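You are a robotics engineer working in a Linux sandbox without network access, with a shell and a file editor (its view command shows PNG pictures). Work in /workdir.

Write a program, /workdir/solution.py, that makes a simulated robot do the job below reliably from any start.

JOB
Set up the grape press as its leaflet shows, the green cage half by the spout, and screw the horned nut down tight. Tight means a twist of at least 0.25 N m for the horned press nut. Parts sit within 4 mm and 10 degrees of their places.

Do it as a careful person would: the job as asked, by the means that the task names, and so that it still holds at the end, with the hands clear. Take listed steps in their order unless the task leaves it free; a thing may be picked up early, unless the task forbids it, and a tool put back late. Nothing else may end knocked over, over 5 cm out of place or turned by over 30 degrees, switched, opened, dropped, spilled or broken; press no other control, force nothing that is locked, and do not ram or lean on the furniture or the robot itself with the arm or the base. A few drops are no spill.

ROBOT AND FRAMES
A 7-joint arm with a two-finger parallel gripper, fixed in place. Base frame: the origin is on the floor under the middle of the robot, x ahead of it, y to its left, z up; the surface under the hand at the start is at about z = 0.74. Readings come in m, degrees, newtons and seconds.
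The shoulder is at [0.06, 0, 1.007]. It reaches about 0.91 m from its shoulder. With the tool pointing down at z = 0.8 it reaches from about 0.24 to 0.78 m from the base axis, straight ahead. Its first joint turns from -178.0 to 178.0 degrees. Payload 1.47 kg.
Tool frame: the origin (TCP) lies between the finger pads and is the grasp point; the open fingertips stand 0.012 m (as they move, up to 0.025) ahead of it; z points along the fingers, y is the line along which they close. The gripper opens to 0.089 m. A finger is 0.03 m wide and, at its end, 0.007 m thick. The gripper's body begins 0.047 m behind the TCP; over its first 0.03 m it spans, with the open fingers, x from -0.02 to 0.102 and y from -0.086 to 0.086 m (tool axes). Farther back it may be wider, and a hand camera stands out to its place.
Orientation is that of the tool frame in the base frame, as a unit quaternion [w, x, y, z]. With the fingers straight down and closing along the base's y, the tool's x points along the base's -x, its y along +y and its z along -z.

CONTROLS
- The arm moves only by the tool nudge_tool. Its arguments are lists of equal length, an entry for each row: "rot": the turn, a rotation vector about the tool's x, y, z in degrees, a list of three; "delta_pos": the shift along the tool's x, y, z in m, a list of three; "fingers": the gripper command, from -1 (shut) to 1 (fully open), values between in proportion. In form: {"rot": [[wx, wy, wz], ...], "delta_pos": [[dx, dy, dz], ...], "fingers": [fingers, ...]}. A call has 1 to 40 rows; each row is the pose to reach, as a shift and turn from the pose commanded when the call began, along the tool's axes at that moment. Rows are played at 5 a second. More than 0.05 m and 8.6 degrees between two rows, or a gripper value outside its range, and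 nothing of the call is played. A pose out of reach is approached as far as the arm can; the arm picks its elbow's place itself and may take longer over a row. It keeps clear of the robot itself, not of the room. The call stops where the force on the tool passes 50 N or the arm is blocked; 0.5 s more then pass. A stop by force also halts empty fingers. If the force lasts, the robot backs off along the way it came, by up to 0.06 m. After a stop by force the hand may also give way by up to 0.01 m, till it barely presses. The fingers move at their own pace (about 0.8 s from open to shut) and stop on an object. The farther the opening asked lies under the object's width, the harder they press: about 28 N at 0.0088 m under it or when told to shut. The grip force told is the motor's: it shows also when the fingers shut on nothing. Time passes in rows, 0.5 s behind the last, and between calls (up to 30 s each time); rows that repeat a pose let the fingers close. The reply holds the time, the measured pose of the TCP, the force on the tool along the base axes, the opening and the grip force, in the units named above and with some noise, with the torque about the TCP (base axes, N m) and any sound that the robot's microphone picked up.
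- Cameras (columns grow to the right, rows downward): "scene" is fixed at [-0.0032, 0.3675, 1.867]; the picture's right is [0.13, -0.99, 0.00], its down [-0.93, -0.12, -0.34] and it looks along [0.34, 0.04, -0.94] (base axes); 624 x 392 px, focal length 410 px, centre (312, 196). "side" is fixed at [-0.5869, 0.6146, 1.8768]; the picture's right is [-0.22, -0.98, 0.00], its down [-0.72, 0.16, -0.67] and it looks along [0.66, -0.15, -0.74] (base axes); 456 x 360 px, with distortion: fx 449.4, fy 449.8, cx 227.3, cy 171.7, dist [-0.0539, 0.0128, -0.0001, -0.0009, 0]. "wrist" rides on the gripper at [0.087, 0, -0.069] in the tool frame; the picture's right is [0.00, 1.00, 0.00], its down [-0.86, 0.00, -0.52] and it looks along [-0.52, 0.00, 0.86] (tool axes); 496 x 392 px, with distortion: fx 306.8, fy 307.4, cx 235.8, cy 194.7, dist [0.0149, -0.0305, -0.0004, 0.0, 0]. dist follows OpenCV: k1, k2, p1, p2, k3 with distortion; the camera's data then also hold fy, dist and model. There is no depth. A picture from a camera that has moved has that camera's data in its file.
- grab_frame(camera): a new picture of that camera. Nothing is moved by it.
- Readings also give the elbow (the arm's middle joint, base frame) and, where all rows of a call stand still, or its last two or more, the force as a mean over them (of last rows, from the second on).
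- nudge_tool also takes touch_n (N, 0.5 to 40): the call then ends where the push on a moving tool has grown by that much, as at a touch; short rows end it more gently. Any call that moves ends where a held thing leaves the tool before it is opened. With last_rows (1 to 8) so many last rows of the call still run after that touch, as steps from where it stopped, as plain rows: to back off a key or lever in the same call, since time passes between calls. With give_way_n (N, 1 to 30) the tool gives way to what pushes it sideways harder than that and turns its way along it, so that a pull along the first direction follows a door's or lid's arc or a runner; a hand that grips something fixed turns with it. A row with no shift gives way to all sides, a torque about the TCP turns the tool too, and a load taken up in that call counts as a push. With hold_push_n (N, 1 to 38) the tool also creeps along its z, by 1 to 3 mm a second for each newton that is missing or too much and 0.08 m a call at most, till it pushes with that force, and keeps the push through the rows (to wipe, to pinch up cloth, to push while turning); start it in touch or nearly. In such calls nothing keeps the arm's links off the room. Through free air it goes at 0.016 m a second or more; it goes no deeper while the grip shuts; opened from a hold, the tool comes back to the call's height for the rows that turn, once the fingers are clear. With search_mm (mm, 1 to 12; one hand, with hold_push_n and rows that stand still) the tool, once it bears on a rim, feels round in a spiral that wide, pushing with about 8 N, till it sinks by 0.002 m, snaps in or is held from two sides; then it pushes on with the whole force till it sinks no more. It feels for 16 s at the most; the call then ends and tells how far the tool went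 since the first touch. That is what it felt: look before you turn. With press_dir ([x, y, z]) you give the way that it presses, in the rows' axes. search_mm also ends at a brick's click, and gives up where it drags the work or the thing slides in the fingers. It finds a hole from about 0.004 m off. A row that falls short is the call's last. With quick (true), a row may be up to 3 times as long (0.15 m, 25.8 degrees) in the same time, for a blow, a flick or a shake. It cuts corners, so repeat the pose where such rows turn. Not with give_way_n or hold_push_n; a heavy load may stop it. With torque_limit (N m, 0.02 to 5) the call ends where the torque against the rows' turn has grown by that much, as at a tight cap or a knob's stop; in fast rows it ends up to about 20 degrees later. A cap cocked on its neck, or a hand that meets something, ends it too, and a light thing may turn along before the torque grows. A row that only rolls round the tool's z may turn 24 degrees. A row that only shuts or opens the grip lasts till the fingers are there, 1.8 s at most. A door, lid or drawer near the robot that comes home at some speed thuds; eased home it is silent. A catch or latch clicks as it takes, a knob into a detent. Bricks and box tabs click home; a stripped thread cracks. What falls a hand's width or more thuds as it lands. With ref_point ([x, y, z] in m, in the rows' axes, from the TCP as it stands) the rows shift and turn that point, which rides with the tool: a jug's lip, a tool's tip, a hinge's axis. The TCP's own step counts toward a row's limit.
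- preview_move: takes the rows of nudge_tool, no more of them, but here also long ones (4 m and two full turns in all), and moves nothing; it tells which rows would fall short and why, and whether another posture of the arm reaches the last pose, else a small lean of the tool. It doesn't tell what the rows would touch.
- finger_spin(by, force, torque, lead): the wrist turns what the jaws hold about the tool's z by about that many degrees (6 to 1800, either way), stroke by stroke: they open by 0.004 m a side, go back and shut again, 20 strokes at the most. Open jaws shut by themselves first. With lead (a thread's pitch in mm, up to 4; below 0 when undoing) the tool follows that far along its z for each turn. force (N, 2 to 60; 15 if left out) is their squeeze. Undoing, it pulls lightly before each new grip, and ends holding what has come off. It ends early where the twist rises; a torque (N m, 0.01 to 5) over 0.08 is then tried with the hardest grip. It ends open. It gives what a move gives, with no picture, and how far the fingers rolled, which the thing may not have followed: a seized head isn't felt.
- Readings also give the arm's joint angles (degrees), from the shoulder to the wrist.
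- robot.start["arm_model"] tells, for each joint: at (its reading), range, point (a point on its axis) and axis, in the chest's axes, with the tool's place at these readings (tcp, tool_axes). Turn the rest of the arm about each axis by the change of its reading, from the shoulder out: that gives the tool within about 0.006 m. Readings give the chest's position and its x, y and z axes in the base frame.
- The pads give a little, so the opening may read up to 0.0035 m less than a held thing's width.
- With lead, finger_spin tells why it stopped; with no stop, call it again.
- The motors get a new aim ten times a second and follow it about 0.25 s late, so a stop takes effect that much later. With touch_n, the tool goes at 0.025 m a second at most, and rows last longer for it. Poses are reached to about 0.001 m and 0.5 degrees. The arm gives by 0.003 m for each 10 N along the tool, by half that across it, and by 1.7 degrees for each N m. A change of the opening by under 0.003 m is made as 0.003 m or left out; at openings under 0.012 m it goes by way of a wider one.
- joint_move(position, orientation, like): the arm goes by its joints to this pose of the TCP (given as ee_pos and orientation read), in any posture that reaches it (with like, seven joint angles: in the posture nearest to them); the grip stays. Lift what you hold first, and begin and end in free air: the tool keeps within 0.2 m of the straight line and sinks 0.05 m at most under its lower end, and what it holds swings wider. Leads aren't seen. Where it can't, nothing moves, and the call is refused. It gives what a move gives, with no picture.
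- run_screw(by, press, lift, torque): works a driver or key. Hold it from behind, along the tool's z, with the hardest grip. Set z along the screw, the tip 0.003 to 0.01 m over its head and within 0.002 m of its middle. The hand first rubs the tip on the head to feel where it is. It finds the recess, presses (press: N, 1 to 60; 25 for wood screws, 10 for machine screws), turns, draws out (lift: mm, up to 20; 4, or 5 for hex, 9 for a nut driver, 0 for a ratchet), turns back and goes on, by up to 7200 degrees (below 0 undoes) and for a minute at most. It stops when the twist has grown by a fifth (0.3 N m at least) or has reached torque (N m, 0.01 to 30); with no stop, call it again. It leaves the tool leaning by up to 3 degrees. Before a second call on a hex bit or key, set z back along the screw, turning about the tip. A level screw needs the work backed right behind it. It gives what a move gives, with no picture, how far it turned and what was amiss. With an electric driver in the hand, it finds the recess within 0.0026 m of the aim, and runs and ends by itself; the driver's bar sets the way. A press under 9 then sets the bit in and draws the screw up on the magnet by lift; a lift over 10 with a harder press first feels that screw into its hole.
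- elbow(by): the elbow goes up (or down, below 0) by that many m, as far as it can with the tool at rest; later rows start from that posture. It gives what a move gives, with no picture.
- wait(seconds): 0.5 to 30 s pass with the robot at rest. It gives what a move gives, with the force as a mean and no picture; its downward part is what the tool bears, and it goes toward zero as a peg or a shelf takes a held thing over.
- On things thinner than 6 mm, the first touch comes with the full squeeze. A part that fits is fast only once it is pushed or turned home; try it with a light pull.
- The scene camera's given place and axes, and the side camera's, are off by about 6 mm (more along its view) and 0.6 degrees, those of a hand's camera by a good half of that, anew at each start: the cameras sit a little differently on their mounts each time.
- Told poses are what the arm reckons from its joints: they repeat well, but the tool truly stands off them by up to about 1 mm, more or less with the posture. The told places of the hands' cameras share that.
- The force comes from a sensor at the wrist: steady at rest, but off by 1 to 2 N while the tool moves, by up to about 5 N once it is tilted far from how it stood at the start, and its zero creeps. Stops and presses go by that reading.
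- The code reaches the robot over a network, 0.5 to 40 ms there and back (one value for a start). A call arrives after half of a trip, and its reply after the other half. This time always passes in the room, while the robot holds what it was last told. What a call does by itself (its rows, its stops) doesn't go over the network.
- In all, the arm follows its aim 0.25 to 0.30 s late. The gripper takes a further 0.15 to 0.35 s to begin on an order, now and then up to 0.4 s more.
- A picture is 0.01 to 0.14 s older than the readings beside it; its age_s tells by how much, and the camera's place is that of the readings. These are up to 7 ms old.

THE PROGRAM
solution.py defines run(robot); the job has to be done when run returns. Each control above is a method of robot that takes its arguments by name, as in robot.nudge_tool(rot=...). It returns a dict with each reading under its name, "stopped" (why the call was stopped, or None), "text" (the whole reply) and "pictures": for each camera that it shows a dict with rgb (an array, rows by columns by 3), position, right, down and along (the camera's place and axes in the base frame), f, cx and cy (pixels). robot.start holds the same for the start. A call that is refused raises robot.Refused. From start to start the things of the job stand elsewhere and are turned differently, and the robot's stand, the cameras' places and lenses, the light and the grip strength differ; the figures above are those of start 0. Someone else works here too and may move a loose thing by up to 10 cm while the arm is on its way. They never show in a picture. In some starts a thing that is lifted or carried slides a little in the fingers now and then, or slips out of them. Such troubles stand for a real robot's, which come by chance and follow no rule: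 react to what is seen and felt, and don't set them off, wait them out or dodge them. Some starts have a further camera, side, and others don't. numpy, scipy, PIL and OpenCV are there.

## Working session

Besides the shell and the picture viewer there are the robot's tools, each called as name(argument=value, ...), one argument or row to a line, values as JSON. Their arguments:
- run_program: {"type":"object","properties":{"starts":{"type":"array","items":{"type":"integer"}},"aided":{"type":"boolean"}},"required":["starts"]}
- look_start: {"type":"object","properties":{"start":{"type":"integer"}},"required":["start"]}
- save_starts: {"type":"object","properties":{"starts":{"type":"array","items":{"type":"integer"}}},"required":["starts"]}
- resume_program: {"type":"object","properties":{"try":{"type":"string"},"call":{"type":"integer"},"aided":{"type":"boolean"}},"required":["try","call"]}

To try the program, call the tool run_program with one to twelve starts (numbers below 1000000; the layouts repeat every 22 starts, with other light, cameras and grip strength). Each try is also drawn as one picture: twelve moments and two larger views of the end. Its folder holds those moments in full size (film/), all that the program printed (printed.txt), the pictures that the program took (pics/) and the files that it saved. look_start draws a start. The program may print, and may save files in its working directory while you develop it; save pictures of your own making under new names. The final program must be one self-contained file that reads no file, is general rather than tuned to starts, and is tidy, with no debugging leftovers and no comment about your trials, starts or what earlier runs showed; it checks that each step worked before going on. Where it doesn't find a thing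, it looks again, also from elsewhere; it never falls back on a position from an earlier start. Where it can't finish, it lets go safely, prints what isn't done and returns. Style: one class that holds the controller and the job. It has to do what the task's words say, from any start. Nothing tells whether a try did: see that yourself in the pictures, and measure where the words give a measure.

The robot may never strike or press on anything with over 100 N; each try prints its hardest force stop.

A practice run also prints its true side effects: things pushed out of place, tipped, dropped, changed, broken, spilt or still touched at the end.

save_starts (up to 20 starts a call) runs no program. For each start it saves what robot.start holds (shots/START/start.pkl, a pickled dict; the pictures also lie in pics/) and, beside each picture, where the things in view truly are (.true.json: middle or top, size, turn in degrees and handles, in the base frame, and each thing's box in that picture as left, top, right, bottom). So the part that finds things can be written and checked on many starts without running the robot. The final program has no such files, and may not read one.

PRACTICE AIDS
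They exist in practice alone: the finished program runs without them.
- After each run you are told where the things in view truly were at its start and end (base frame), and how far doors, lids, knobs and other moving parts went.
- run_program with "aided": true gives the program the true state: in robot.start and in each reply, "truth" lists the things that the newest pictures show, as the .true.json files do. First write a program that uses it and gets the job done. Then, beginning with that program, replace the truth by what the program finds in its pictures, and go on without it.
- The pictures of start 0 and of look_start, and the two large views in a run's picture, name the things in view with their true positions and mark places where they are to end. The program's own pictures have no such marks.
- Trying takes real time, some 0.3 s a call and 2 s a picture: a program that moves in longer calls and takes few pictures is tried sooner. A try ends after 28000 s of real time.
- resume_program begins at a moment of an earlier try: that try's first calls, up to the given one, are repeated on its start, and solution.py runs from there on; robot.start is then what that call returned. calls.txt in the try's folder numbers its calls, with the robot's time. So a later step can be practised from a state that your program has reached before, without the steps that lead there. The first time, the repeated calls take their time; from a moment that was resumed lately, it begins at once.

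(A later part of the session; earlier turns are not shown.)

```bash
cd /workdir && cat src/z_dev.py; cat sm.py
```

```text
# ======== development wrapper (not part of the final program) ========
import pickle, time, os, traceback, warnings
warnings.simplefilter('ignore')
np.set_printoptions(suppress=True, linewidth=200, precision=2)
_log = open('log.txt', 'w')
def log(*a): __import__('builtins').print(*a, file=_log, flush=True)
_fit_edges = fit_edges
BEFORE = []; COUNT = Counter(); ERRORS = []; FITS = []; VERBOSE = False
def fit_edges(sights, poses, spread, reaches=(6, 4, 3, 2, 2)):
    f = _fit_edges(sights, poses, spread, reaches)
    FITS.append((sights, poses(f.x), f))
    return f
def _name(model):
    return next((k for k, v in SHAPES.items() if v is model), '?')
def _draw(view, items, f=2):
    im = (255 * (view.raw[..., ::-1] / 255.) ** 0.75).astype(np.uint8)
    im = cv2.resize(im, None, fx=f, fy=f, interpolation=cv2.INTER_CUBIC)
    for s, T, o in items:
        e = visible_edges(view, s, T, o)
        if not len(e): continue
        uv, n, off, w = search_edges(view, e, T, 2)
        for p, a, b in zip(uv, off, w):
            cv2.circle(im, tuple(int(round(c * 16)) for c in (p + .5) * f - .5), 14, (0, 255, 0) if abs(a) < 0.9 and b > 0.4 else (255, 0, 255), -1, cv2.LINE_AA, 4)
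    return im
_make_view = make_view
def make_view(picture, tcp=None, opening=None):
    v = _make_view(picture, tcp, opening); v.raw = picture['rgb']; v.picture = dict(picture); return v

class Dev(PressJob):
    moments = []; n_calls = 0; n_pic = 0; last_view = None
    def rel(self, T):
        P = self.press.pose if self.press else np.eye(4)
        U = inv(P) @ T
        return '[%.1f %.1f %.1f|%.1f %.1f %.1f]' % (*(U[:3,3]/MM), *Rotation.from_matrix(U[:3,:3]).as_euler('ZYX',degrees=True))
    def call(self, control, **a):
        w0 = self.width
        self.n_calls += 1
        s = super().call(control, **a)
        self.n_calls -= s == 'refused'
        r = self.reading
        if control == 'wait': self.moments = self.moments[-20:] + [r['moment'][2]]
        opt = {k: v for k, v in a.items() if k not in ('rot', 'delta_pos', 'fingers', 'position', 'orientation', 'like', 'seconds')}
        if (control != 'wait' and (self.fingers < OPEN or control != 'joint_move') and (VERBOSE or norm(r['contact_force']) > 3.5 or abs(self.width - w0) > 1 and self.fingers == 0)) or s:
            log(f"  {self.n_calls} {control[:5]}{len(a.get('rot',[]))} t{r['time_s']} {self.rel(self.tool)} F{r['contact_force']} w{self.width:.1f}", *[f'{k}={v}' for k, v in opt.items()], ('STOP ' + s[:60]) if s else '')
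        return s
    def flush(self):
        v = self.last_view
        if v is not None:
            items = [(m, T, c, f.mean) for sights, poses, f in FITS[-30:] for (w, m, c), T in zip(sights, poses) if w is v]
            items = [a[:3] for a in items if not any(b[0] is a[0] and b[3] > a[3] and norm(b[1][:3,3] - a[1][:3,3]) < .012 for b in items)]
            cv2.imwrite(f'p{self.n_pic:03d}.jpg', _draw(v, items), [1, 88])
        FITS.clear()
    def snap(self):
        self.flush()
        v = super().snap(); self.n_calls += 1; self.n_pic += 1; self.last_view = v
        state = dict(v.picture, tcp=self.reading['ee_pos'], q=self.reading['orientation'], width=self.reading['gripper_width'], mount=self.mount,
                     things=[(t.name, t.pose) for t in self.things], held=self.held and (self.held.name, self.held.in_hand, self.held.way.pads))
        pickle.dump(state, open(f'p{self.n_pic:03d}.pkl', 'wb'))
        log(f'  pic {self.n_pic}')
        return v
    def mark(self, name, a):
        k = len(STEPS) if name == 'screw_down' else next((k for k, t in enumerate(STEPS) if a and t is a[0]), 'r')
        if k != 'r' and k >= LAST: raise KeyboardInterrupt
        log(f'=== step {k} after call {self.n_calls}')
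        for tag in ([k] if not os.path.exists(f'state{k}.pk') else []) + [f'c{self.n_calls}']:
            pickle.dump(dict(self.state(), upset=k == 'r'), open(f'state{tag}.pk', 'wb'))
    def state(self):
        return dict(fingers=self.fingers, mount=self.mount, table=self.table, press=self.press, things=self.things, held=self.held, aim=self.aim, area=self.area, tight=self.tight, slots=self.slots, focus=self.focus, n_calls=self.n_calls, n_pic=self.n_pic)

def _wrap(name, quiet=False):
    inner = getattr(PressJob, name)
    def outer(self, *a, **k):
        t = time.process_time(); n = len(FITS)
        if name in ('fit_in', 'screw_down', 'recover'): self.mark(name, a)
        if name == 'recover': BEFORE[:] = [t.pose for t in self.loose()]
        if name == 'fit_in':
            COUNT[id(a[0])] += 1
            if COUNT[id(a[0])] > 8: skip(self, a[0], 'too many tries'); return
        if not quiet: log(f'> {name}', *[getattr(x, 'label', getattr(x, 'name', '')) for x in a])
        try:
            r = inner(self, *a, **k)
        except RuntimeError as e:
            log(f'! {name}: {e}')
            if name == 'fit_in':
                ERRORS.append(str(e))
                if 'dropped' not in str(e) and (ERRORS[-4:] == [str(e)] * 4 or ERRORS[-2:] == [str(e)] * 2 and ('no way' in str(e) or 'not found' in str(e))): skip(self, a[0], e)
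            raise
        REPORT.get(name, lambda *x: None)(self, a, r)
        if time.process_time() - t > 3 and name not in ('fit_in',): log(f'  ({name} took {time.process_time()-t:.1f}s cpu)')
        return r
    setattr(Dev, name, outer)
def _fits(n): return ' | '.join(f'{_name(s[0][1])} {f.mean:.2f} n{f.count.sum()} {f.x[:6]}' for s, p, f in FITS[-n:])
def _things(self):
    for t in self.things: log('   ', t.name, self.rel(t.pose), t.task.label if t.task else '')
REPORT = dict(
    calibrate=lambda s, a, r: log('  press', s.press.pose[:3, 3] / MM, heading(s.press.pose[:, 0]).round(2), 'mount', untwist(inv(CAMERA) @ s.mount), FITS[-1][2].support),
    survey=lambda s, a, r: (_things(s), log('  missing', s.missing())),
    plan=lambda s, a, r: log('  plan', r and f'{r.pick.thing.name} {s.rel(r.pick.thing.pose)} lean {180-tilt(r.pick.pose):.0f} app {r.pick.approach} pads {untwist(r.pick.way.pads)[:3]} {Rotation.from_matrix(r.pick.way.pads[:3,:3]).as_euler("ZYX",degrees=True)[:2]} tcp {untwist(r.pick.way.tool)[2]:.1f} open {r.pick.opening} cost {getattr(r,"cost",-1):.1f} seat {s.rel(r.seat)}'),
    inspect=lambda s, a, r: log('  fits', '[', max(f.mean for _,_,f in FITS[-10:-1]).__round__(2), ']', _fits(1), 'inhand', untwist(inv(inv(s.held.way.tool)@s.held.way.pads)@s.held.in_hand@s.held.way.pads).round(1), '-> held', s.rel(s.held.pose)),
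    grasp=lambda s, a, r: log('  grasp', _fits(1)),
    check_seated=lambda s, a, r: (r or s.strays()) and log('# check', len(a[0]), 'unseen', *[t.name for t in r], 'strays', *[t.name + s.rel(t.pose) for t in s.strays()]),
    recover=lambda s, a, r: log('# now', *[f'{t.name}{s.rel(t.pose)}' for t in s.loose() if not any(abs(t.pose - p).max() < .03 and norm((t.pose - p)[:3, 3]) < .006 for p in BEFORE)], 'todo', len(PressJob.to_do(s)), *s.missing()),
    take_nut=lambda s, a, r: log('  nut', s.rel(next(t for t in s.things if t.name == 'nut').pose), np.array([f.mean for _,_,f in FITS[-7:]])),
    tighten=lambda s, a, r: log('  tighten', r, a[1], s.moments[-14:]),
    turn=lambda s, a, r: a[1] > 2 and log('  turn', round(a[1]), a[2], s.rel(s.tool), s.reading['contact_force'], s.reading['moment'], s.reading['joint angles'][6], r and r[:30]),
    carry=lambda s, a, r: None,
    refit=lambda s, a, r: len(a) == 2 and (r.mean < 0.4 and r.count.sum() > 50 if getattr(a[0], 'task', None) else len(a[1]) == 1) and log('  refit', _fits(1), '->', s.rel(r.pose)),
)
for _n in ('calibrate', 'survey', 'plan', 'grasp', 'lift', 'put', 'release', 'fit_in', 'recover', 'screw_down', 'let_go'): _wrap(_n)
for _n in ('inspect', 'refit', 'carry', 'take_nut', 'turn', 'tighten', 'check_seated'): _wrap(_n, True)
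def _glide(self, goals, *a, **k):
    if len(goals) > 1:
        P = np.array([(inv(self.press.pose) @ g @ self.held.in_hand)[:3, 3] / MM for g in goals]) if self.held else np.zeros((1, 3))
        log('  way', len(goals), ' '.join('%d,%d,%d' % tuple(p) for p in P[np.linspace(0, len(P) - 1, 8).astype(int)]))
    return PressJob.glide(self, goals, *a, **k)
Dev.glide = _glide

_hunt = hunt
def hunt(name, views, things, centre, guesses):
    F = _hunt(name, views, things, centre, guesses); m = SHAPES[name].middle
    if not F: return F
    second = next((f for f in F if norm(apply(f.pose, m) - apply(F[0].pose, m)) > .012), F[-1])
    log(f'  hunt {name} {F[0].proof:.2f} ({F[0].mean:.2f}; next {second.proof:.2f}) at', JOB.rel(F[0].pose), 'pics', JOB.n_pic, 'centre', (apply(inv(JOB.press.pose), centre) / MM)[:2].round())
    FITS.append(([(v, SHAPES[looks(name, F[0].pose)], []) for v in views], [inv(v.pose) @ F[0].pose for v in views], F[0]))
    return F
CHAOS = {}; SALT = None; SKIPPED = set()
def skip(job, task, e):
    k = next(k for k, t in enumerate(STEPS) if t is task)
    print(f'gave up {k}: {e}'); log(f'# GAVE UP {k}'); ERRORS.append('')
    if SALT is None: raise KeyboardInterrupt
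    SKIPPED.update({10: (10, 11, 12, 13), 11: (11, 12, 13)}.get(k, (k,)) if k in (0, 1, 10, 11, 12, 13) else [j for j in range(k, 17) if not 10 <= j <= 13])
    for t in job.strays() + [t for t in job.loose() if t.name == task.name and not job.racked(t)]:
        if t.name in KINDS: KINDS[t.name].count -= 1; t.name = 'junk'
    for n in job.missing(): KINDS[n].count -= 1
def to_do(self):
    todo = [t for t in PressJob.to_do(self) if not any(t is STEPS[k] for k in SKIPPED)]
    if not todo and (SKIPPED or SALT is not None and SALT % 2): raise KeyboardInterrupt
    return todo
Dev.to_do = to_do
_print = print
def print(*a):
    if not str(a[0]).startswith('Looking'): _print(*a)
def _play(self, poses, **o):
    k = next(k for k, t in enumerate(STEPS) if t is self.to_do()[0]) if self.held and self.to_do() else None
    if getattr(self, 'carrying', 0) and CHAOS.get(k) and getattr(self, 'for_real', 1):
        f = CHAOS[k].pop(0) if isinstance(CHAOS[k], list) else CHAOS.pop(k); COUNT[id(STEPS[k])] = 0
        n = min(37, max(1, int(len(poses) * f)))
        keep = self.fingers
        rows = np.array([untwist(inv(self.aim) @ p) for p in poses[:n + 3]])
        f = [-1.0] * n + [float(2 * min(OPEN, self.width + 8) / OPEN - 1)] * 3
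        name = self.held.name; self.focus = apply(poses[n - 1] @ self.held.in_hand, self.held.shape.middle)
        log('# DROP', name, JOB.rel(poses[n - 1] @ self.held.in_hand)); self.held = None
        self.call('nudge_tool', rot=rows[:, 3:].tolist(), delta_pos=(rows[:, :3] * MM).tolist(), fingers=f[:len(rows)])
        self.aim = self.tool; self.fingers = min(OPEN, self.width)
        raise RuntimeError(f'dropped {name}')
    return PressJob.play(self, poses, **o)
Dev.play = _play
_put = Dev.put
def put(self, task, seat):
    self.for_real = any(task is t for t in STEPS)
    return _put(self, task, seat)
Dev.put = put
TRIES = 60; MOVES = 200
FLIP = {}
_plan = Dev.plan
def plan(self, task):
    k = next(k for k, t in enumerate(STEPS) if t is task)
    if k in FLIP:
        old = SET_DOWNS.get(task.name); SET_DOWNS[task.name] = (FLIP.pop(k),)
        keep = too_flat; globals()['too_flat'] = lambda pose: pose[2, 2] > -0.2 or abs(pose[2, 1]) > 0.7
        p = self.detour([t for t in self.loose() if t.name == task.name][:1])
        globals()['too_flat'] = keep
        SET_DOWNS.pop(task.name)
        if old: SET_DOWNS[task.name] = old
        log('# FLIP', self.rel(p.seat))
        return p
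    return _plan(self, task)
Dev.plan = plan
_carry = Dev.carry
def carry(self, goal):
    self.carrying = 1
    try: return _carry(self, goal)
    finally: self.carrying = 0
Dev.carry = carry

def restore(job, blob):
    job.focus = None
    vars(job).update(pickle.loads(blob))
    for t in job.things + [job.held] * bool(job.held):
        if t.name in SHAPES: t.shape = SHAPES[t.name]
        if hasattr(t, 'loose'):
            t.task = None if t.loose or t.name not in RESTS else min((k for k in STEPS if k.name == t.name), key=lambda k: norm((job.press.pose @ k.seat - t.pose)[:3, 3]) + norm(apply(job.press.pose @ k.seat, t.shape.middle) - apply(t.pose, t.shape.middle)))
            del t.loose
        elif t.task: t.task = min((k for k in STEPS if k.name == t.name), key=lambda k: norm(k.seat - t.task.seat))

def run(robot):
    global JOB
    JOB = job = Dev(robot)
    if SALT is not None:
        rng = np.random.default_rng(SALT + int(robot.start['pictures']['wrist']['rgb'].sum()))
        CHAOS.update({k: rng.uniform(0.05, 0.98) for k in range(17) if rng.random() < (0.3 if 4 <= k <= 9 else 0.6)})
    try:
        if RESUME:
            restore(job, RESUME)
            if job.focus is None: job.focus = job.aim[:3, 3]
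            if getattr(job, 'upset', False): job.recover()
            job.work(); job.let_go()
            print('to do', len(job.to_do()), 'tight', job.tight)
        else:
            job.run()
    except KeyboardInterrupt:
        pass
    except RuntimeError as e:
        print('failed:', e)
    finally:
        log('=== step end'); _things(job)
        job.flush()
"""sm.py RUNNUMBER: compact summary"""
import sys,glob,re
for d in sorted(glob.glob(f'/workdir/runs/{sys.argv[1]}_start*'),key=lambda d:int(d.split('start')[-1])):
    L=open(d+'/log.txt').read().split('\n'); step='-'; out=[]; last=0; err=''; pic=0; at=0; shown=None; catch=0
    def put(s):
        global shown
        if shown!=step: out.append(f'\n  s{step}'); shown=step
        out.append(s)
    for l in L:
        if l.startswith('=== step') and l.split()[2] not in('r','end'): step=l.split()[2]; last=0; at=l.split()[-1]
        if l.startswith('> grasp'): last=0; catch=0
        if l.startswith('  pic'): pic=l.split()[1]
        if re.search('touch_n=[568] STOP',l):
            catch+=1
            if catch in(1,4,10): put(f'catch{catch}')
        m=re.search(r'inhand \[(.*?)\]',l)
        if m:
            v=[float(x) for x in m.group(1).split()]
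            n=sum(x*x for x in v[:3])**.5
            if abs(n-last)>3.5 or max(map(abs,v[3:]))>5 and not last: put(f'slide{n:.0f}/{max(map(abs,v[3:])):.0f}')
            last=n
        if l.startswith('! ') and l.split(': ',1)[1]!=err:
            err=l.split(': ',1)[1]
            if 'dropped' not in err: put(f'@{at} p{pic} '+l[2:80].replace('the ',''))
        if l.startswith('> fit_in'): err=''
        if l.startswith('# '): put(f'@{at} '*('DROP' in l)+re.sub(r'(\d)\.\d\b',r'\1',l[2:150]).replace('-0 ','0 ').replace(' 0 0]',']').replace(' 0 -0]',']')+';')
        if l.startswith('  missing') and '[]' not in l: put(l.strip())
        if l.startswith('  plan') and 'cost -1' in l: put('staged:'+l.split()[1])
    print(d.split('/')[-1],'last step',step,*out)
```

resume_program(
  try="042_start49",
  call=256,
)

```text
start 49: the program ran to its end; ended at 1186 s after 293 calls; force stops 0; side effects: none; picture: runs/043_start49/film.png
truly, at the start (base frame, m): black-banded cage half middle [0.19, 0.761, 0.781], turned -26.0 degrees; green-banded cage half middle [0.05, 0.703, 0.781], turned -43.0 degrees; half-moon board middle [0.47, 0.476, 0.756], turned -46.0 degrees; half-moon board middle [0.623, 0.273, 0.756], turned -37.0 degrees; press block middle [0.317, 0.313, 0.752], turned 63.0 degrees; press block middle [0.409, 0.308, 0.752], turned 45.0 degrees; press block middle [0.455, 0.29, 0.752], turned 46.0 degrees; press block middle [0.472, 0.235, 0.752], turned 36.0 degrees; press block middle [0.513, 0.193, 0.752], turned 40.0 degrees; press block middle [0.594, 0.144, 0.752], turned 47.0 degrees; spindle sleeve middle [0.279, 0.395, 0.77], turned -11.0 degrees; red pressure plate middle [0.003, 0.542, 0.75], turned -47.0 degrees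; brass thrust ring middle [0.18, 0.508, 0.744], turned -57.0 degrees; cage pin middle [0.358, 0.215, 0.779], turned -45.0 degrees; cage pin middle [0.388, 0.185, 0.779], turned -45.0 degrees; brass spout strainer middle [0.424, 0.148, 0.775], turned 45.0 degrees
truly, at the end (base frame, m): black-banded cage half middle [0.19, 0.761, 0.781], turned -26.0 degrees; green-banded cage half middle [-0.026, 0.766, 0.781], turned -39.0 degrees; half-moon board middle [0.322, 0.549, 0.793], turned -27.0 degrees; half-moon board middle [0.113, 0.58, 0.756], turned 165.0 degrees; press block middle [0.261, 0.304, 0.752], turned -45.0 degrees; press block middle [0.405, 0.3, 0.752], turned 48.0 degrees; press block middle [0.455, 0.29, 0.752], turned 46.0 degrees; press block middle [0.38, 0.381, 0.752], turned 45.0 degrees; press block middle [0.513, 0.193, 0.752], turned 40.0 degrees; press block middle [0.594, 0.144, 0.752], turned 47.0 degrees; spindle sleeve middle [0.093, 0.476, 0.77], turned 37.0 degrees; red pressure plate middle [0.003, 0.542, 0.75], turned -47.0 degrees; brass thrust ring middle [0.18, 0.508, 0.744], turned -57.0 degrees; cage pin middle [0.358, 0.215, 0.779], turned -45.0 degrees; cage pin middle [0.388, 0.185, 0.779], turned -45.0 degrees; brass spout strainer middle [0.22, 0.432, 0.796], turned 135.0 degrees
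gave up 1: too many tries
```

```bash
cd /workdir && python3 sm.py 043; grep -v "^  pic\|^  way" runs/043_start49/log.txt | cut -c1-230 | head -120
```

```text
043_start49 last step 1 
  s6 @256 p54 inspect: block does not show in fingers as it should slide22/10 slide18/14 check 4 unseen strays sleeve[0 0 36|60] block[1 -35 50|-159] block[-14 18 50|-151] board[4 -2 3; now sleeve[0 0 36|60] board[4 -2 35|1] block[-14 18 50|-151] block[1 -35 50|-159] b; 
  s1 staged:sleeve check 1 unseen strays block[1 -35 50|-159] block[-14 18 50|-151] board[4 -2 35|1]; staged:block catch1 @331 p66 grasp: hand did not get to its place (stopped in row 10: force on  check 4 unseen strays block[0 -36 50|-158] block[-13 18 50|-151] board[4 -2 35|4] board[-2 -5 3; now board[-2 -5 35|-177] todo 16; staged:block catch1 @357 p71 grasp: hand did not get to its place (stopped in row 13: force on  check 4 unseen strays block[-2 -33 50|-161] block[-13 22 50|-155] board[4 -2 35|9] board[-3 -1 3; now board[4 -2 35|9] block[-13 22 50|-155] block[-2 -33 50|-161] todo 16; staged:block check 1 unseen strays block[-13 22 50|-155] board[4 -2 35|9] board[-3 -1 35|-177]; staged:block check 1 unseen strays board[4 -2 35|9] board[-3 -1 35|-177]; staged:board check 1 unseen strays board[-3 -1 35|-177]; staged:board catch1 @472 p92 grasp: hand did not get to its place (stopped in row 10: force on  check 4 unseen strays board[-2 0 35|-179]; now green[21 -413 0|6] todo 16; staged:board catch1 @524 p105 grasp: hand did not get to its place (stopped in row 9: force on t check 4 unseen strays board[-2 0 35|-179]; now todo 16; GAVE UP 1;
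=== step 6 after call 256
> fit_in block of layer 2
> plan block of layer 2
  plan block [72.7 221.4 0.0|179.9 0.0 0.0] lean 8 app None pads [35.  0. 20.] [0. 8.] tcp 29.9 open 33.0 cost 4.8 seat [-27.0 0.0 74.2|-90.0 0.0 0.0]
  (plan took 9.9s cpu)
> grasp 
  refit block 0.89 n113 [ 0.02  0.27 -0.1   0.    0.   -0.02] -> [72.5 221.2 -0.1|179.9 0.0 0.0]
  266 nudge4 t512.1 [36.6 220.7 29.5|-180.0 8.0 179.8] F[0.0, -0.7, -0.1] w23.9 
  grasp block 0.75 n68 [-0.74 -0.73 -0.02  0.01 -0.02  0.15]
> lift
> put block of layer 2 
! inspect: the block does not show in the fingers as it should
! put: the block does not show in the fingers as it should
! fit_in: the block does not show in the fingers as it should
=== step r after call 273
> recover
> let_go
> put block 
  fits [ 0.28 ] press 0.28 n19 [-0.02  0.23  0.    0.    0.    0.  ] inhand [  6.5  -0.6  21.4  -0.4 -10.3   3. ] -> held [72.8 218.2 26.2|176.6 10.4 -1.0]
  279 nudge5 t540.6 [45.4 221.9 64.9|-176.8 -2.0 -179.7] F[0.2, 0.8, 3.8] w23.9 touch_n=6 
  280 nudge5 t542.2 [45.7 221.5 54.5|-176.8 -2.0 -179.8] F[0.8, 0.7, 3.9] w23.9 touch_n=6 
  281 nudge1 t542.9 [45.9 221.6 54.3|-176.8 -1.8 -179.8] F[0.6, 0.4, 3.8] w23.9 touch_n=8 
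  282 nudge15 t546.4 [47.1 221.7 46.2|-176.8 -2.1 -179.8] F[0.8, 0.5, 3.6] w23.9 touch_n=3 
  fits [ 0.42 ] press 0.00 n0 [0. 0. 0. 0. 0. 0.] inhand [  4.7   0.4  17.4  -0.1 -13.6   0.3] -> held [77.3 223.8 0.4|-177.2 3.5 0.2]
> release
  refit board 0.28 n276 [-2.84  3.1   0.17  0.    0.    3.29] -> [-0.8 -4.0 36.1|-176.6 0.0 0.0]
  hunt board 0.21 (0.40; next 0.18) at [-1.6 -4.6 34.1|-174.5 0.3 -2.4] pics 60 centre [0. 0.]
  refit block 0.21 n113 [-0.51 -0.37  0.01  0.    0.    0.85] -> [-0.5 -28.8 50.1|-175.1 0.0 0.0]
  hunt block 0.62 (0.60; next 0.43) at [-9.1 21.5 50.0|-151.0 0.4 0.1] pics 60 centre [0. 0.]
  refit block 0.16 n380 [-0.85 -1.34  0.01  0.    0.   -0.8 ] -> [0.4 28.9 50.1|175.3 0.0 0.0]
  hunt block 0.79 (0.71; next 0.55) at [-14.2 18.2 50.0|-151.1 0.1 0.9] pics 60 centre [0. 0.]
# check 4 unseen strays sleeve[-0.0 0.3 36.1|60.3 0.0 0.0] block[1.4 -35.0 50.2|-159.5 0.0 0.0] block[-14.2 18.3 50.0|-151.0 0.1 0.8] board[4.0 -2.4 35.9|1.8 0.0 0.0]
  (check_seated took 40.5s cpu)
# now sleeve[-0.0 0.3 36.1|60.3 0.0 0.0] board[4.0 -2.4 35.9|1.8 0.0 0.0] block[-14.2 18.3 50.0|-151.0 0.1 0.8] block[1.4 -35.0 50.2|-159.5 0.0 0.0] block[81.2 223.9 0.0|-176.9 0.0 0.0] todo 15
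  (recover took 42.2s cpu)
=== step 1 after call 303
> fit_in sleeve on the spindle
> plan sleeve on the spindle
  plan sleeve [-0.0 0.3 36.1|60.3 0.0 0.0] lean 33 app None pads [ 0.  0. 50.] [-135.   33.] tcp 61.3 open 33.0 cost -1.0 seat [180.0 -120.0 0.0|0.0 0.0 0.0]
  (plan took 61.3s cpu)
> grasp 
  refit sleeve 0.49 n63 [-0.83  0.18 -0.03  0.    0.    0.  ] -> [0.4 -0.4 36.1|60.3 0.0 0.0]
  312 nudge4 t622.0 [3.2 -12.1 97.1|-74.9 33.2 179.9] F[-0.5, -0.8, 0.0] w23.9 
  grasp sleeve 0.68 n22 [ 0.58 -0.17  0.09  0.01  0.03  0.  ]
> lift
> put sleeve 
  fits [ 0.8 ] press 0.78 n70 [ 0.25  0.26 -0.08  0.    0.    0.  ] inhand [-0.4  0.1  0.1  0.1  0.9 -0.1] -> held [178.9 -119.9 21.1|-0.1 0.5 -0.5]
  323 nudge16 t640.3 [169.9 -128.7 61.2|-135.3 34.0 179.7] F[-0.2, -0.2, -0.1] w23.5 touch_n=3 STOP stopped in row 10: the force on the tool changed by as much 
  fits [ 0.69 ] press 0.62 n60 [ 0.19  0.16 -0.22  0.    0.    0.  ] inhand [-0.2  0.1  0.   0.1  1.5 -0.2] -> held [178.3 -120.1 0.2|-0.1 0.4 -0.3]
> release
  refit sleeve 0.68 n97 [ 0.2   0.43 -0.12  0.    0.    0.  ] -> [178.2 -119.9 -0.1|-0.1 0.0 0.0]
# check 1 unseen strays block[1.4 -35.0 50.2|-159.5 0.0 0.0] block[-14.2 18.3 50.0|-151.0 0.1 0.8] board[4.0 -2.4 35.9|1.8 0.0 0.0]
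=== step 1 after call 331
> fit_in sleeve on the spindle
> plan sleeve on the spindle
  plan block [1.4 -35.0 50.2|-159.5 0.0 0.0] lean 0 app None pads [40.  0. 20.] [0. 0.] tcp 30.0 open 33.0 cost -1.0 seat [30.0 150.0 0.0|180.0 0.0 0.0]
  (plan took 19.2s cpu)
> grasp 
  refit block 0.59 n112 [-0.69  0.12 -0.03  0.    0.    0.96] -> [1.8 -35.5 50.1|-158.5 0.0 0.0]
  340 nudge13 t685.0 [-35.9 -50.4 93.2|-158.4 0.1 179.9] F[-0.3, -0.2, 0.4] w32.8 touch_n=5 STOP stopped in row 10: the force on the tool changed by as much 
! grasp: the hand did not get to its place (stopped in row 10: the force on the tool changed by as much as was asked; the commanded pose now lies on the row's line, as far along as the tool got)
! fit_in: the hand did not get to its place (stopped in row 10: the force on the tool changed by as much as was asked; the commanded pose now lies on the row's line, as far along as the tool got)
=== step r after call 340
> recover
> let_go
# check 4 unseen strays block[-0.5 -36.4 50.1|-158.5 0.0 0.0] block[-13.6 18.6 50.0|-151.5 0.1 0.8] board[4.7 -2.5 35.9|4.1 0.0 0.0] board[-2.1 -5.3 35.8|-177.1 0.0 0.0]
# now board[-2.1 -5.3 35.8|-177.1 0.0 0.0] todo 16
=== step 1 after call 357
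> fit_in sleeve on the spindle
> plan sleeve on the spindle
  plan block [-0.5 -36.4 50.1|-158.5 0.0 0.0] lean 0 app None pads [40.  0. 20.] [0. 0.] tcp 30.0 open 33.0 cost -1.0 seat [30.0 150.0 0.0|180.0 0.0 0.0]
  (plan took 18.3s cpu)
> grasp 
  refit block 0.56 n113 [ 0.13  0.91 -0.07  0.    0.    0.02] -> [-1.3 -36.9 50.1|-158.5 0.0 0.0]
  365 nudge13 t743.0 [-39.3 -51.5 85.6|-158.7 0.3 -180.0] F[-0.8, -0.4, 0.6] w32.8 touch_n=5 STOP stopped in row 13: the force on the tool changed by as much 
! grasp: the hand did not get to its place (stopped in row 13: the force on the tool changed by as much as was asked; the commanded pose now lies on the row's line, as far along as the tool got)
! fit_in: the hand did not get to its place (stopped in row 13: the force on the tool changed by as much as was asked; the commanded pose now lies on the row's line, as far along as the tool got)
=== step r after call 365
> recover
> let_go
# check 4 unseen strays block[-2.6 -33.8 50.1|-161.5 0.0 0.0] block[-13.9 22.2 50.0|-155.8 0.1 0.8] board[4.6 -2.4 35.9|9.1 0.0 0.0] board[-3.6 -1.0 35.8|-177.9 0.0 0.0]
# now board[4.6 -2.4 35.9|9.1 0.0 0.0] block[-13.9 22.2 50.0|-155.8 0.1 0.8] block[-2.6 -33.8 50.1|-161.5 0.0 0.0] todo 16
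=== step 1 after call 382
> fit_in sleeve on the spindle
> plan sleeve on the spindle
  plan block [-2.6 -33.8 50.1|-161.5 0.0 0.0] lean 0 app None pads [40.  0. 20.] [0. 0.] tcp 35.0 open 33.0 cost -1.0 seat [30.0 150.0 0.0|180.0 0.0 0.0]
  (plan took 18.0s cpu)
> grasp 
  refit block 0.57 n113 [ 0.47  1.34 -0.05  0.    0.   -0.01] -> [-3.9 -34.4 50.0|-161.5 0.0 0.0]
  391 nudge4 t802.5 [-42.0 -47.6 85.7|-161.4 -0.2 -180.0] F[-0.4, -0.3, -0.1] w23.9 
  grasp block 0.58 n54 [-0.02  0.21 -0.01 -0.   -0.   -0.17]
> lift
> put block 
  fits [ 0.61 ] press 0.62 n61 [-0.17  0.26  0.01  0.    0.    0.  ] inhand [-0.2  0.   0.9  0.1  0.  -0. ] -> held [29.8 149.7 29.0|180.0 -0.3 0.1]
  402 nudge15 t819.7 [-10.6 149.5 35.6|-180.0 -0.3 -180.0] F[-0.5, -0.5, 0.1] w23.9 touch_n=3 STOP stopped in row 12: the force on the tool changed by as much 
  fits [ 0.64 ] press 0.56 n27 [-0.29  0.13  0.11  0.    0.    0.  ] inhand [-0.2  0.   0.9  0.1  0.2 -0.1] -> held [29.3 149.6 -0.6|180.0 -0.5 0.1]
> release
  refit block 0.57 n113 [ 1.11  0.98 -0.07  0.    0.    0.01] -> [28.0 149.8 -0.1|-179.9 0.0 0.0]
# check 1 unseen strays block[-13.9 22.2 50.0|-155.8 0.1 0.8] board[4.6 -2.4 35.9|9.1 0.0 0.0] board[-3.6 -1.0 35.8|-177.9 0.0 0.0]
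=== step 1 after call 410
> fit_in sleeve on the spindle
> plan sleeve on the spindle
  plan block [-13.9 22.2 50.0|-155.8 0.1 0.8] lean 15 app None pads [-42.   0.  12.] [  0. -15.] tcp 32.3 open 33.0 cost -1.0 seat [180.0 120.0 0.0|90.0 0.0 0.0]
  (plan took 24.5s cpu)
> grasp 
  refit block 0.95 n88 [ 0.27  0.39 -0.    0.    0.   -0.25] -> [-14.4 22.1 50.0|-156.0 0.1 0.8]
  420 nudge4 t872.8 [18.5 37.4 82.4|-155.9 -15.4 -179.9] F[-0.6, 0.0, 0.1] w23.9 
  grasp block 0.81 n63 [-0.08 -0.53  0.02  0.04 -0.01  0.06]
> lift
> put block 
  fits [ 0.89 ] press 0.27 n19 [0.08 0.13 0.06 0.   0.   0.  ] inhand [-0.2  0.1  0.2  0.  -0.6  0. ] -> held [179.5 119.8 21.4|89.9 -0.0 0.2]
  432 nudge16 t894.5 [179.9 83.7 32.5|90.0 -15.6 -179.9] F[-0.3, -0.2, -0.2] w23.9 touch_n=3 STOP stopped in row 10: the force on the tool changed by as much 
  fits [ 0.88 ] press 0.00 n0 [0. 0. 0. 0. 0. 0.] inhand [-0.3  0.   0.3  0.  -0.5  0.1] -> held [180.0 119.8 -0.0|89.9 -0.1 0.1]
> release
  refit block 0.96 n87 [ 0.11 -0.15 -0.08  0.    0.   -0.1 ] -> [180.0 119.9 -0.1|89.9 0.0 0.0]
# check 1 unseen strays board[4.6 -2.4 35.9|9.1 0.0 0.0] board[-3.6 -1.0 35.8|-177.9 0.0 0.0]
=== step 1 after call 440
> fit_in sleeve on the spindle
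> plan sleeve on the spindle
  plan board [4.6 -2.4 35.9|9.1 0.0 0.0] lean 16 app None pads [42.   0.  29.5] [ 0. 16.] tcp 43.7 open 31.6 cost -1.0 seat [60.1 -197.2 0.0|30.0 0.0 0.0]
```

View /workdir/runs/043_start49/film.png

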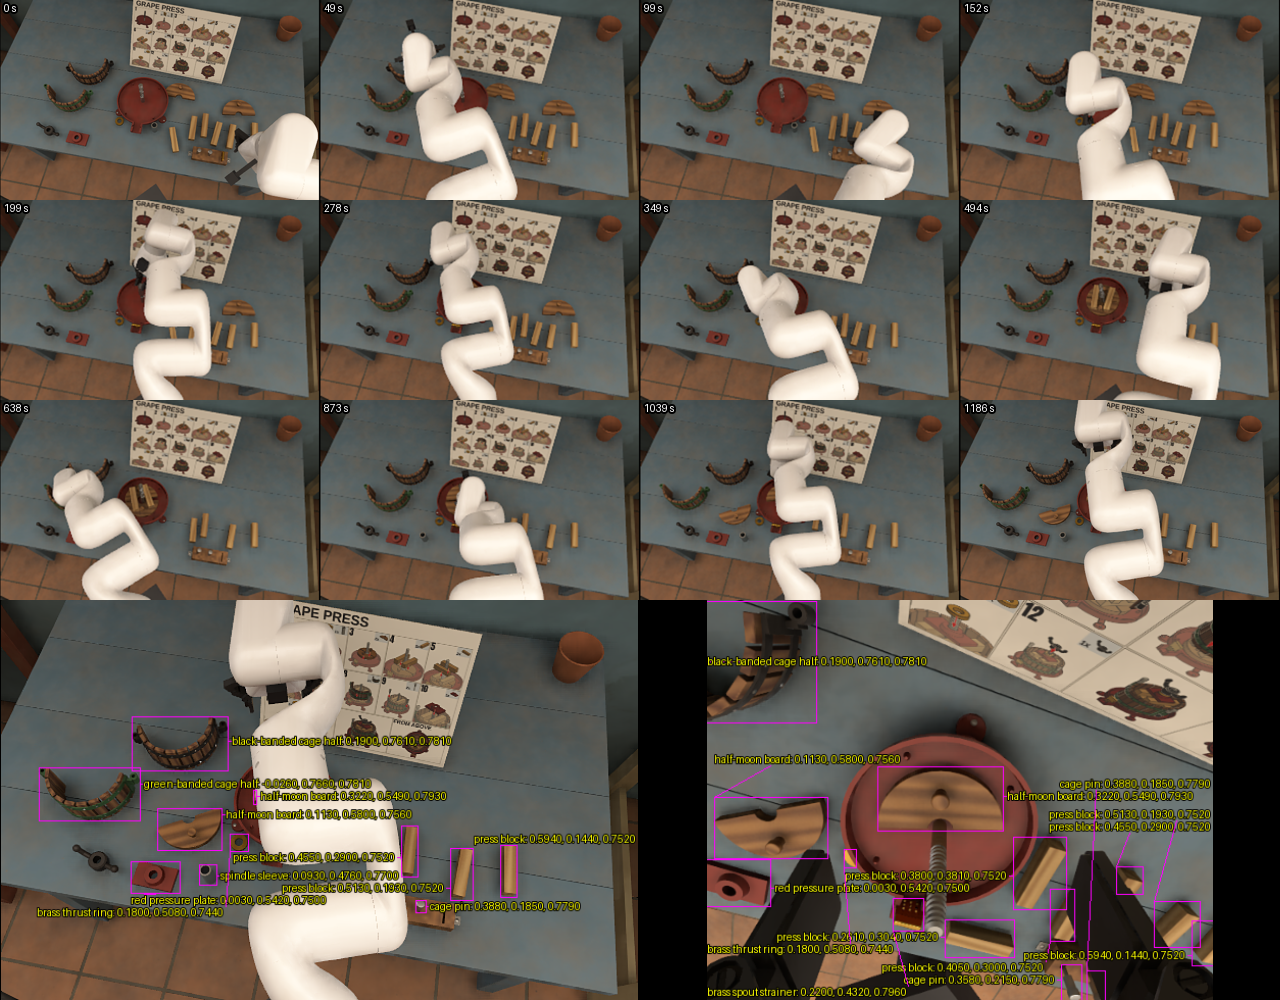

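```bash
cd /workdir && grep -n "way\|pic 5[0-9]" runs/043_start49/log.txt | head -14; cat mos.py | head -30; python3 mos.py v/m.jpg 3 0.5 043_start49/p053 043_start49/p054 043_start49/p055 043_start49/p057 043_start49/p091 043_start49/p093
```

```text
7:  pic 52
10:  pic 53
14:  way 24 73,221,21 53,187,21 28,147,71 0,104,83 -33,51,106 -50,20,107 -55,0,107 -37,0,106
15:  pic 54
23:  way 29 -36,0,106 -54,-2,106 -51,16,106 -34,49,106 -7,92,83 23,139,60 52,183,21 73,220,21
24:  pic 55
30:  pic 56
33:  pic 57
34:  pic 58
35:  pic 59
60:  way 21 0,0,214 17,-13,214 44,-31,106 71,-50,98 97,-68,84 124,-85,41 152,-102,21 179,-119,21
123:  way 19 -3,-34,100 -32,-42,100 -65,-29,106 -78,-9,106 -81,32,106 -71,64,83 -35,111,83 29,149,28
146:  way 38 -14,22,213 12,35,102 39,48,88 66,61,91 97,76,91 123,90,40 149,103,26 180,119,21
169:  way 20 5,-2,214 37,-44,83 64,-73,83 71,-80,83 70,-81,83 63,-89,83 57,-122,83 60,-197,83
"""mos.py out cols scale file..."""
import sys,cv2,numpy as np
out,cols,sc=sys.argv[1],int(sys.argv[2]),float(sys.argv[3])
ims=[]
for f in sys.argv[4:]:
    box=None
    if ':' in f: f,b=f.split(':'); box=[int(x) for x in b.split(',')]
    r,p=f.split('/'); im=cv2.imread(f'/workdir/runs/{r}/p{int(p):03d}.jpg')
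    if box: im=im[box[1]:box[3],box[0]:box[2]]
    im=cv2.resize(im,None,fx=sc,fy=sc,interpolation=cv2.INTER_AREA); cv2.putText(im,f,(4,14),0,0.45,(0,255,255),1); ims.append(im)
while len(ims)%cols: ims.append(ims[0]*0)
cv2.imwrite(out,np.vstack([np.hstack(ims[k:k+cols]) for k in range(0,len(ims),cols)]))Traceback (most recent call last):
  File "/workdir/mos.py", line 8, in <module>
    r,p=f.split('/'); im=cv2.imread(f'/workdir/runs/{r}/p{int(p):03d}.jpg')
                                                          ~~~^^^
ValueError: invalid literal for int() with base 10: 'p053'
```

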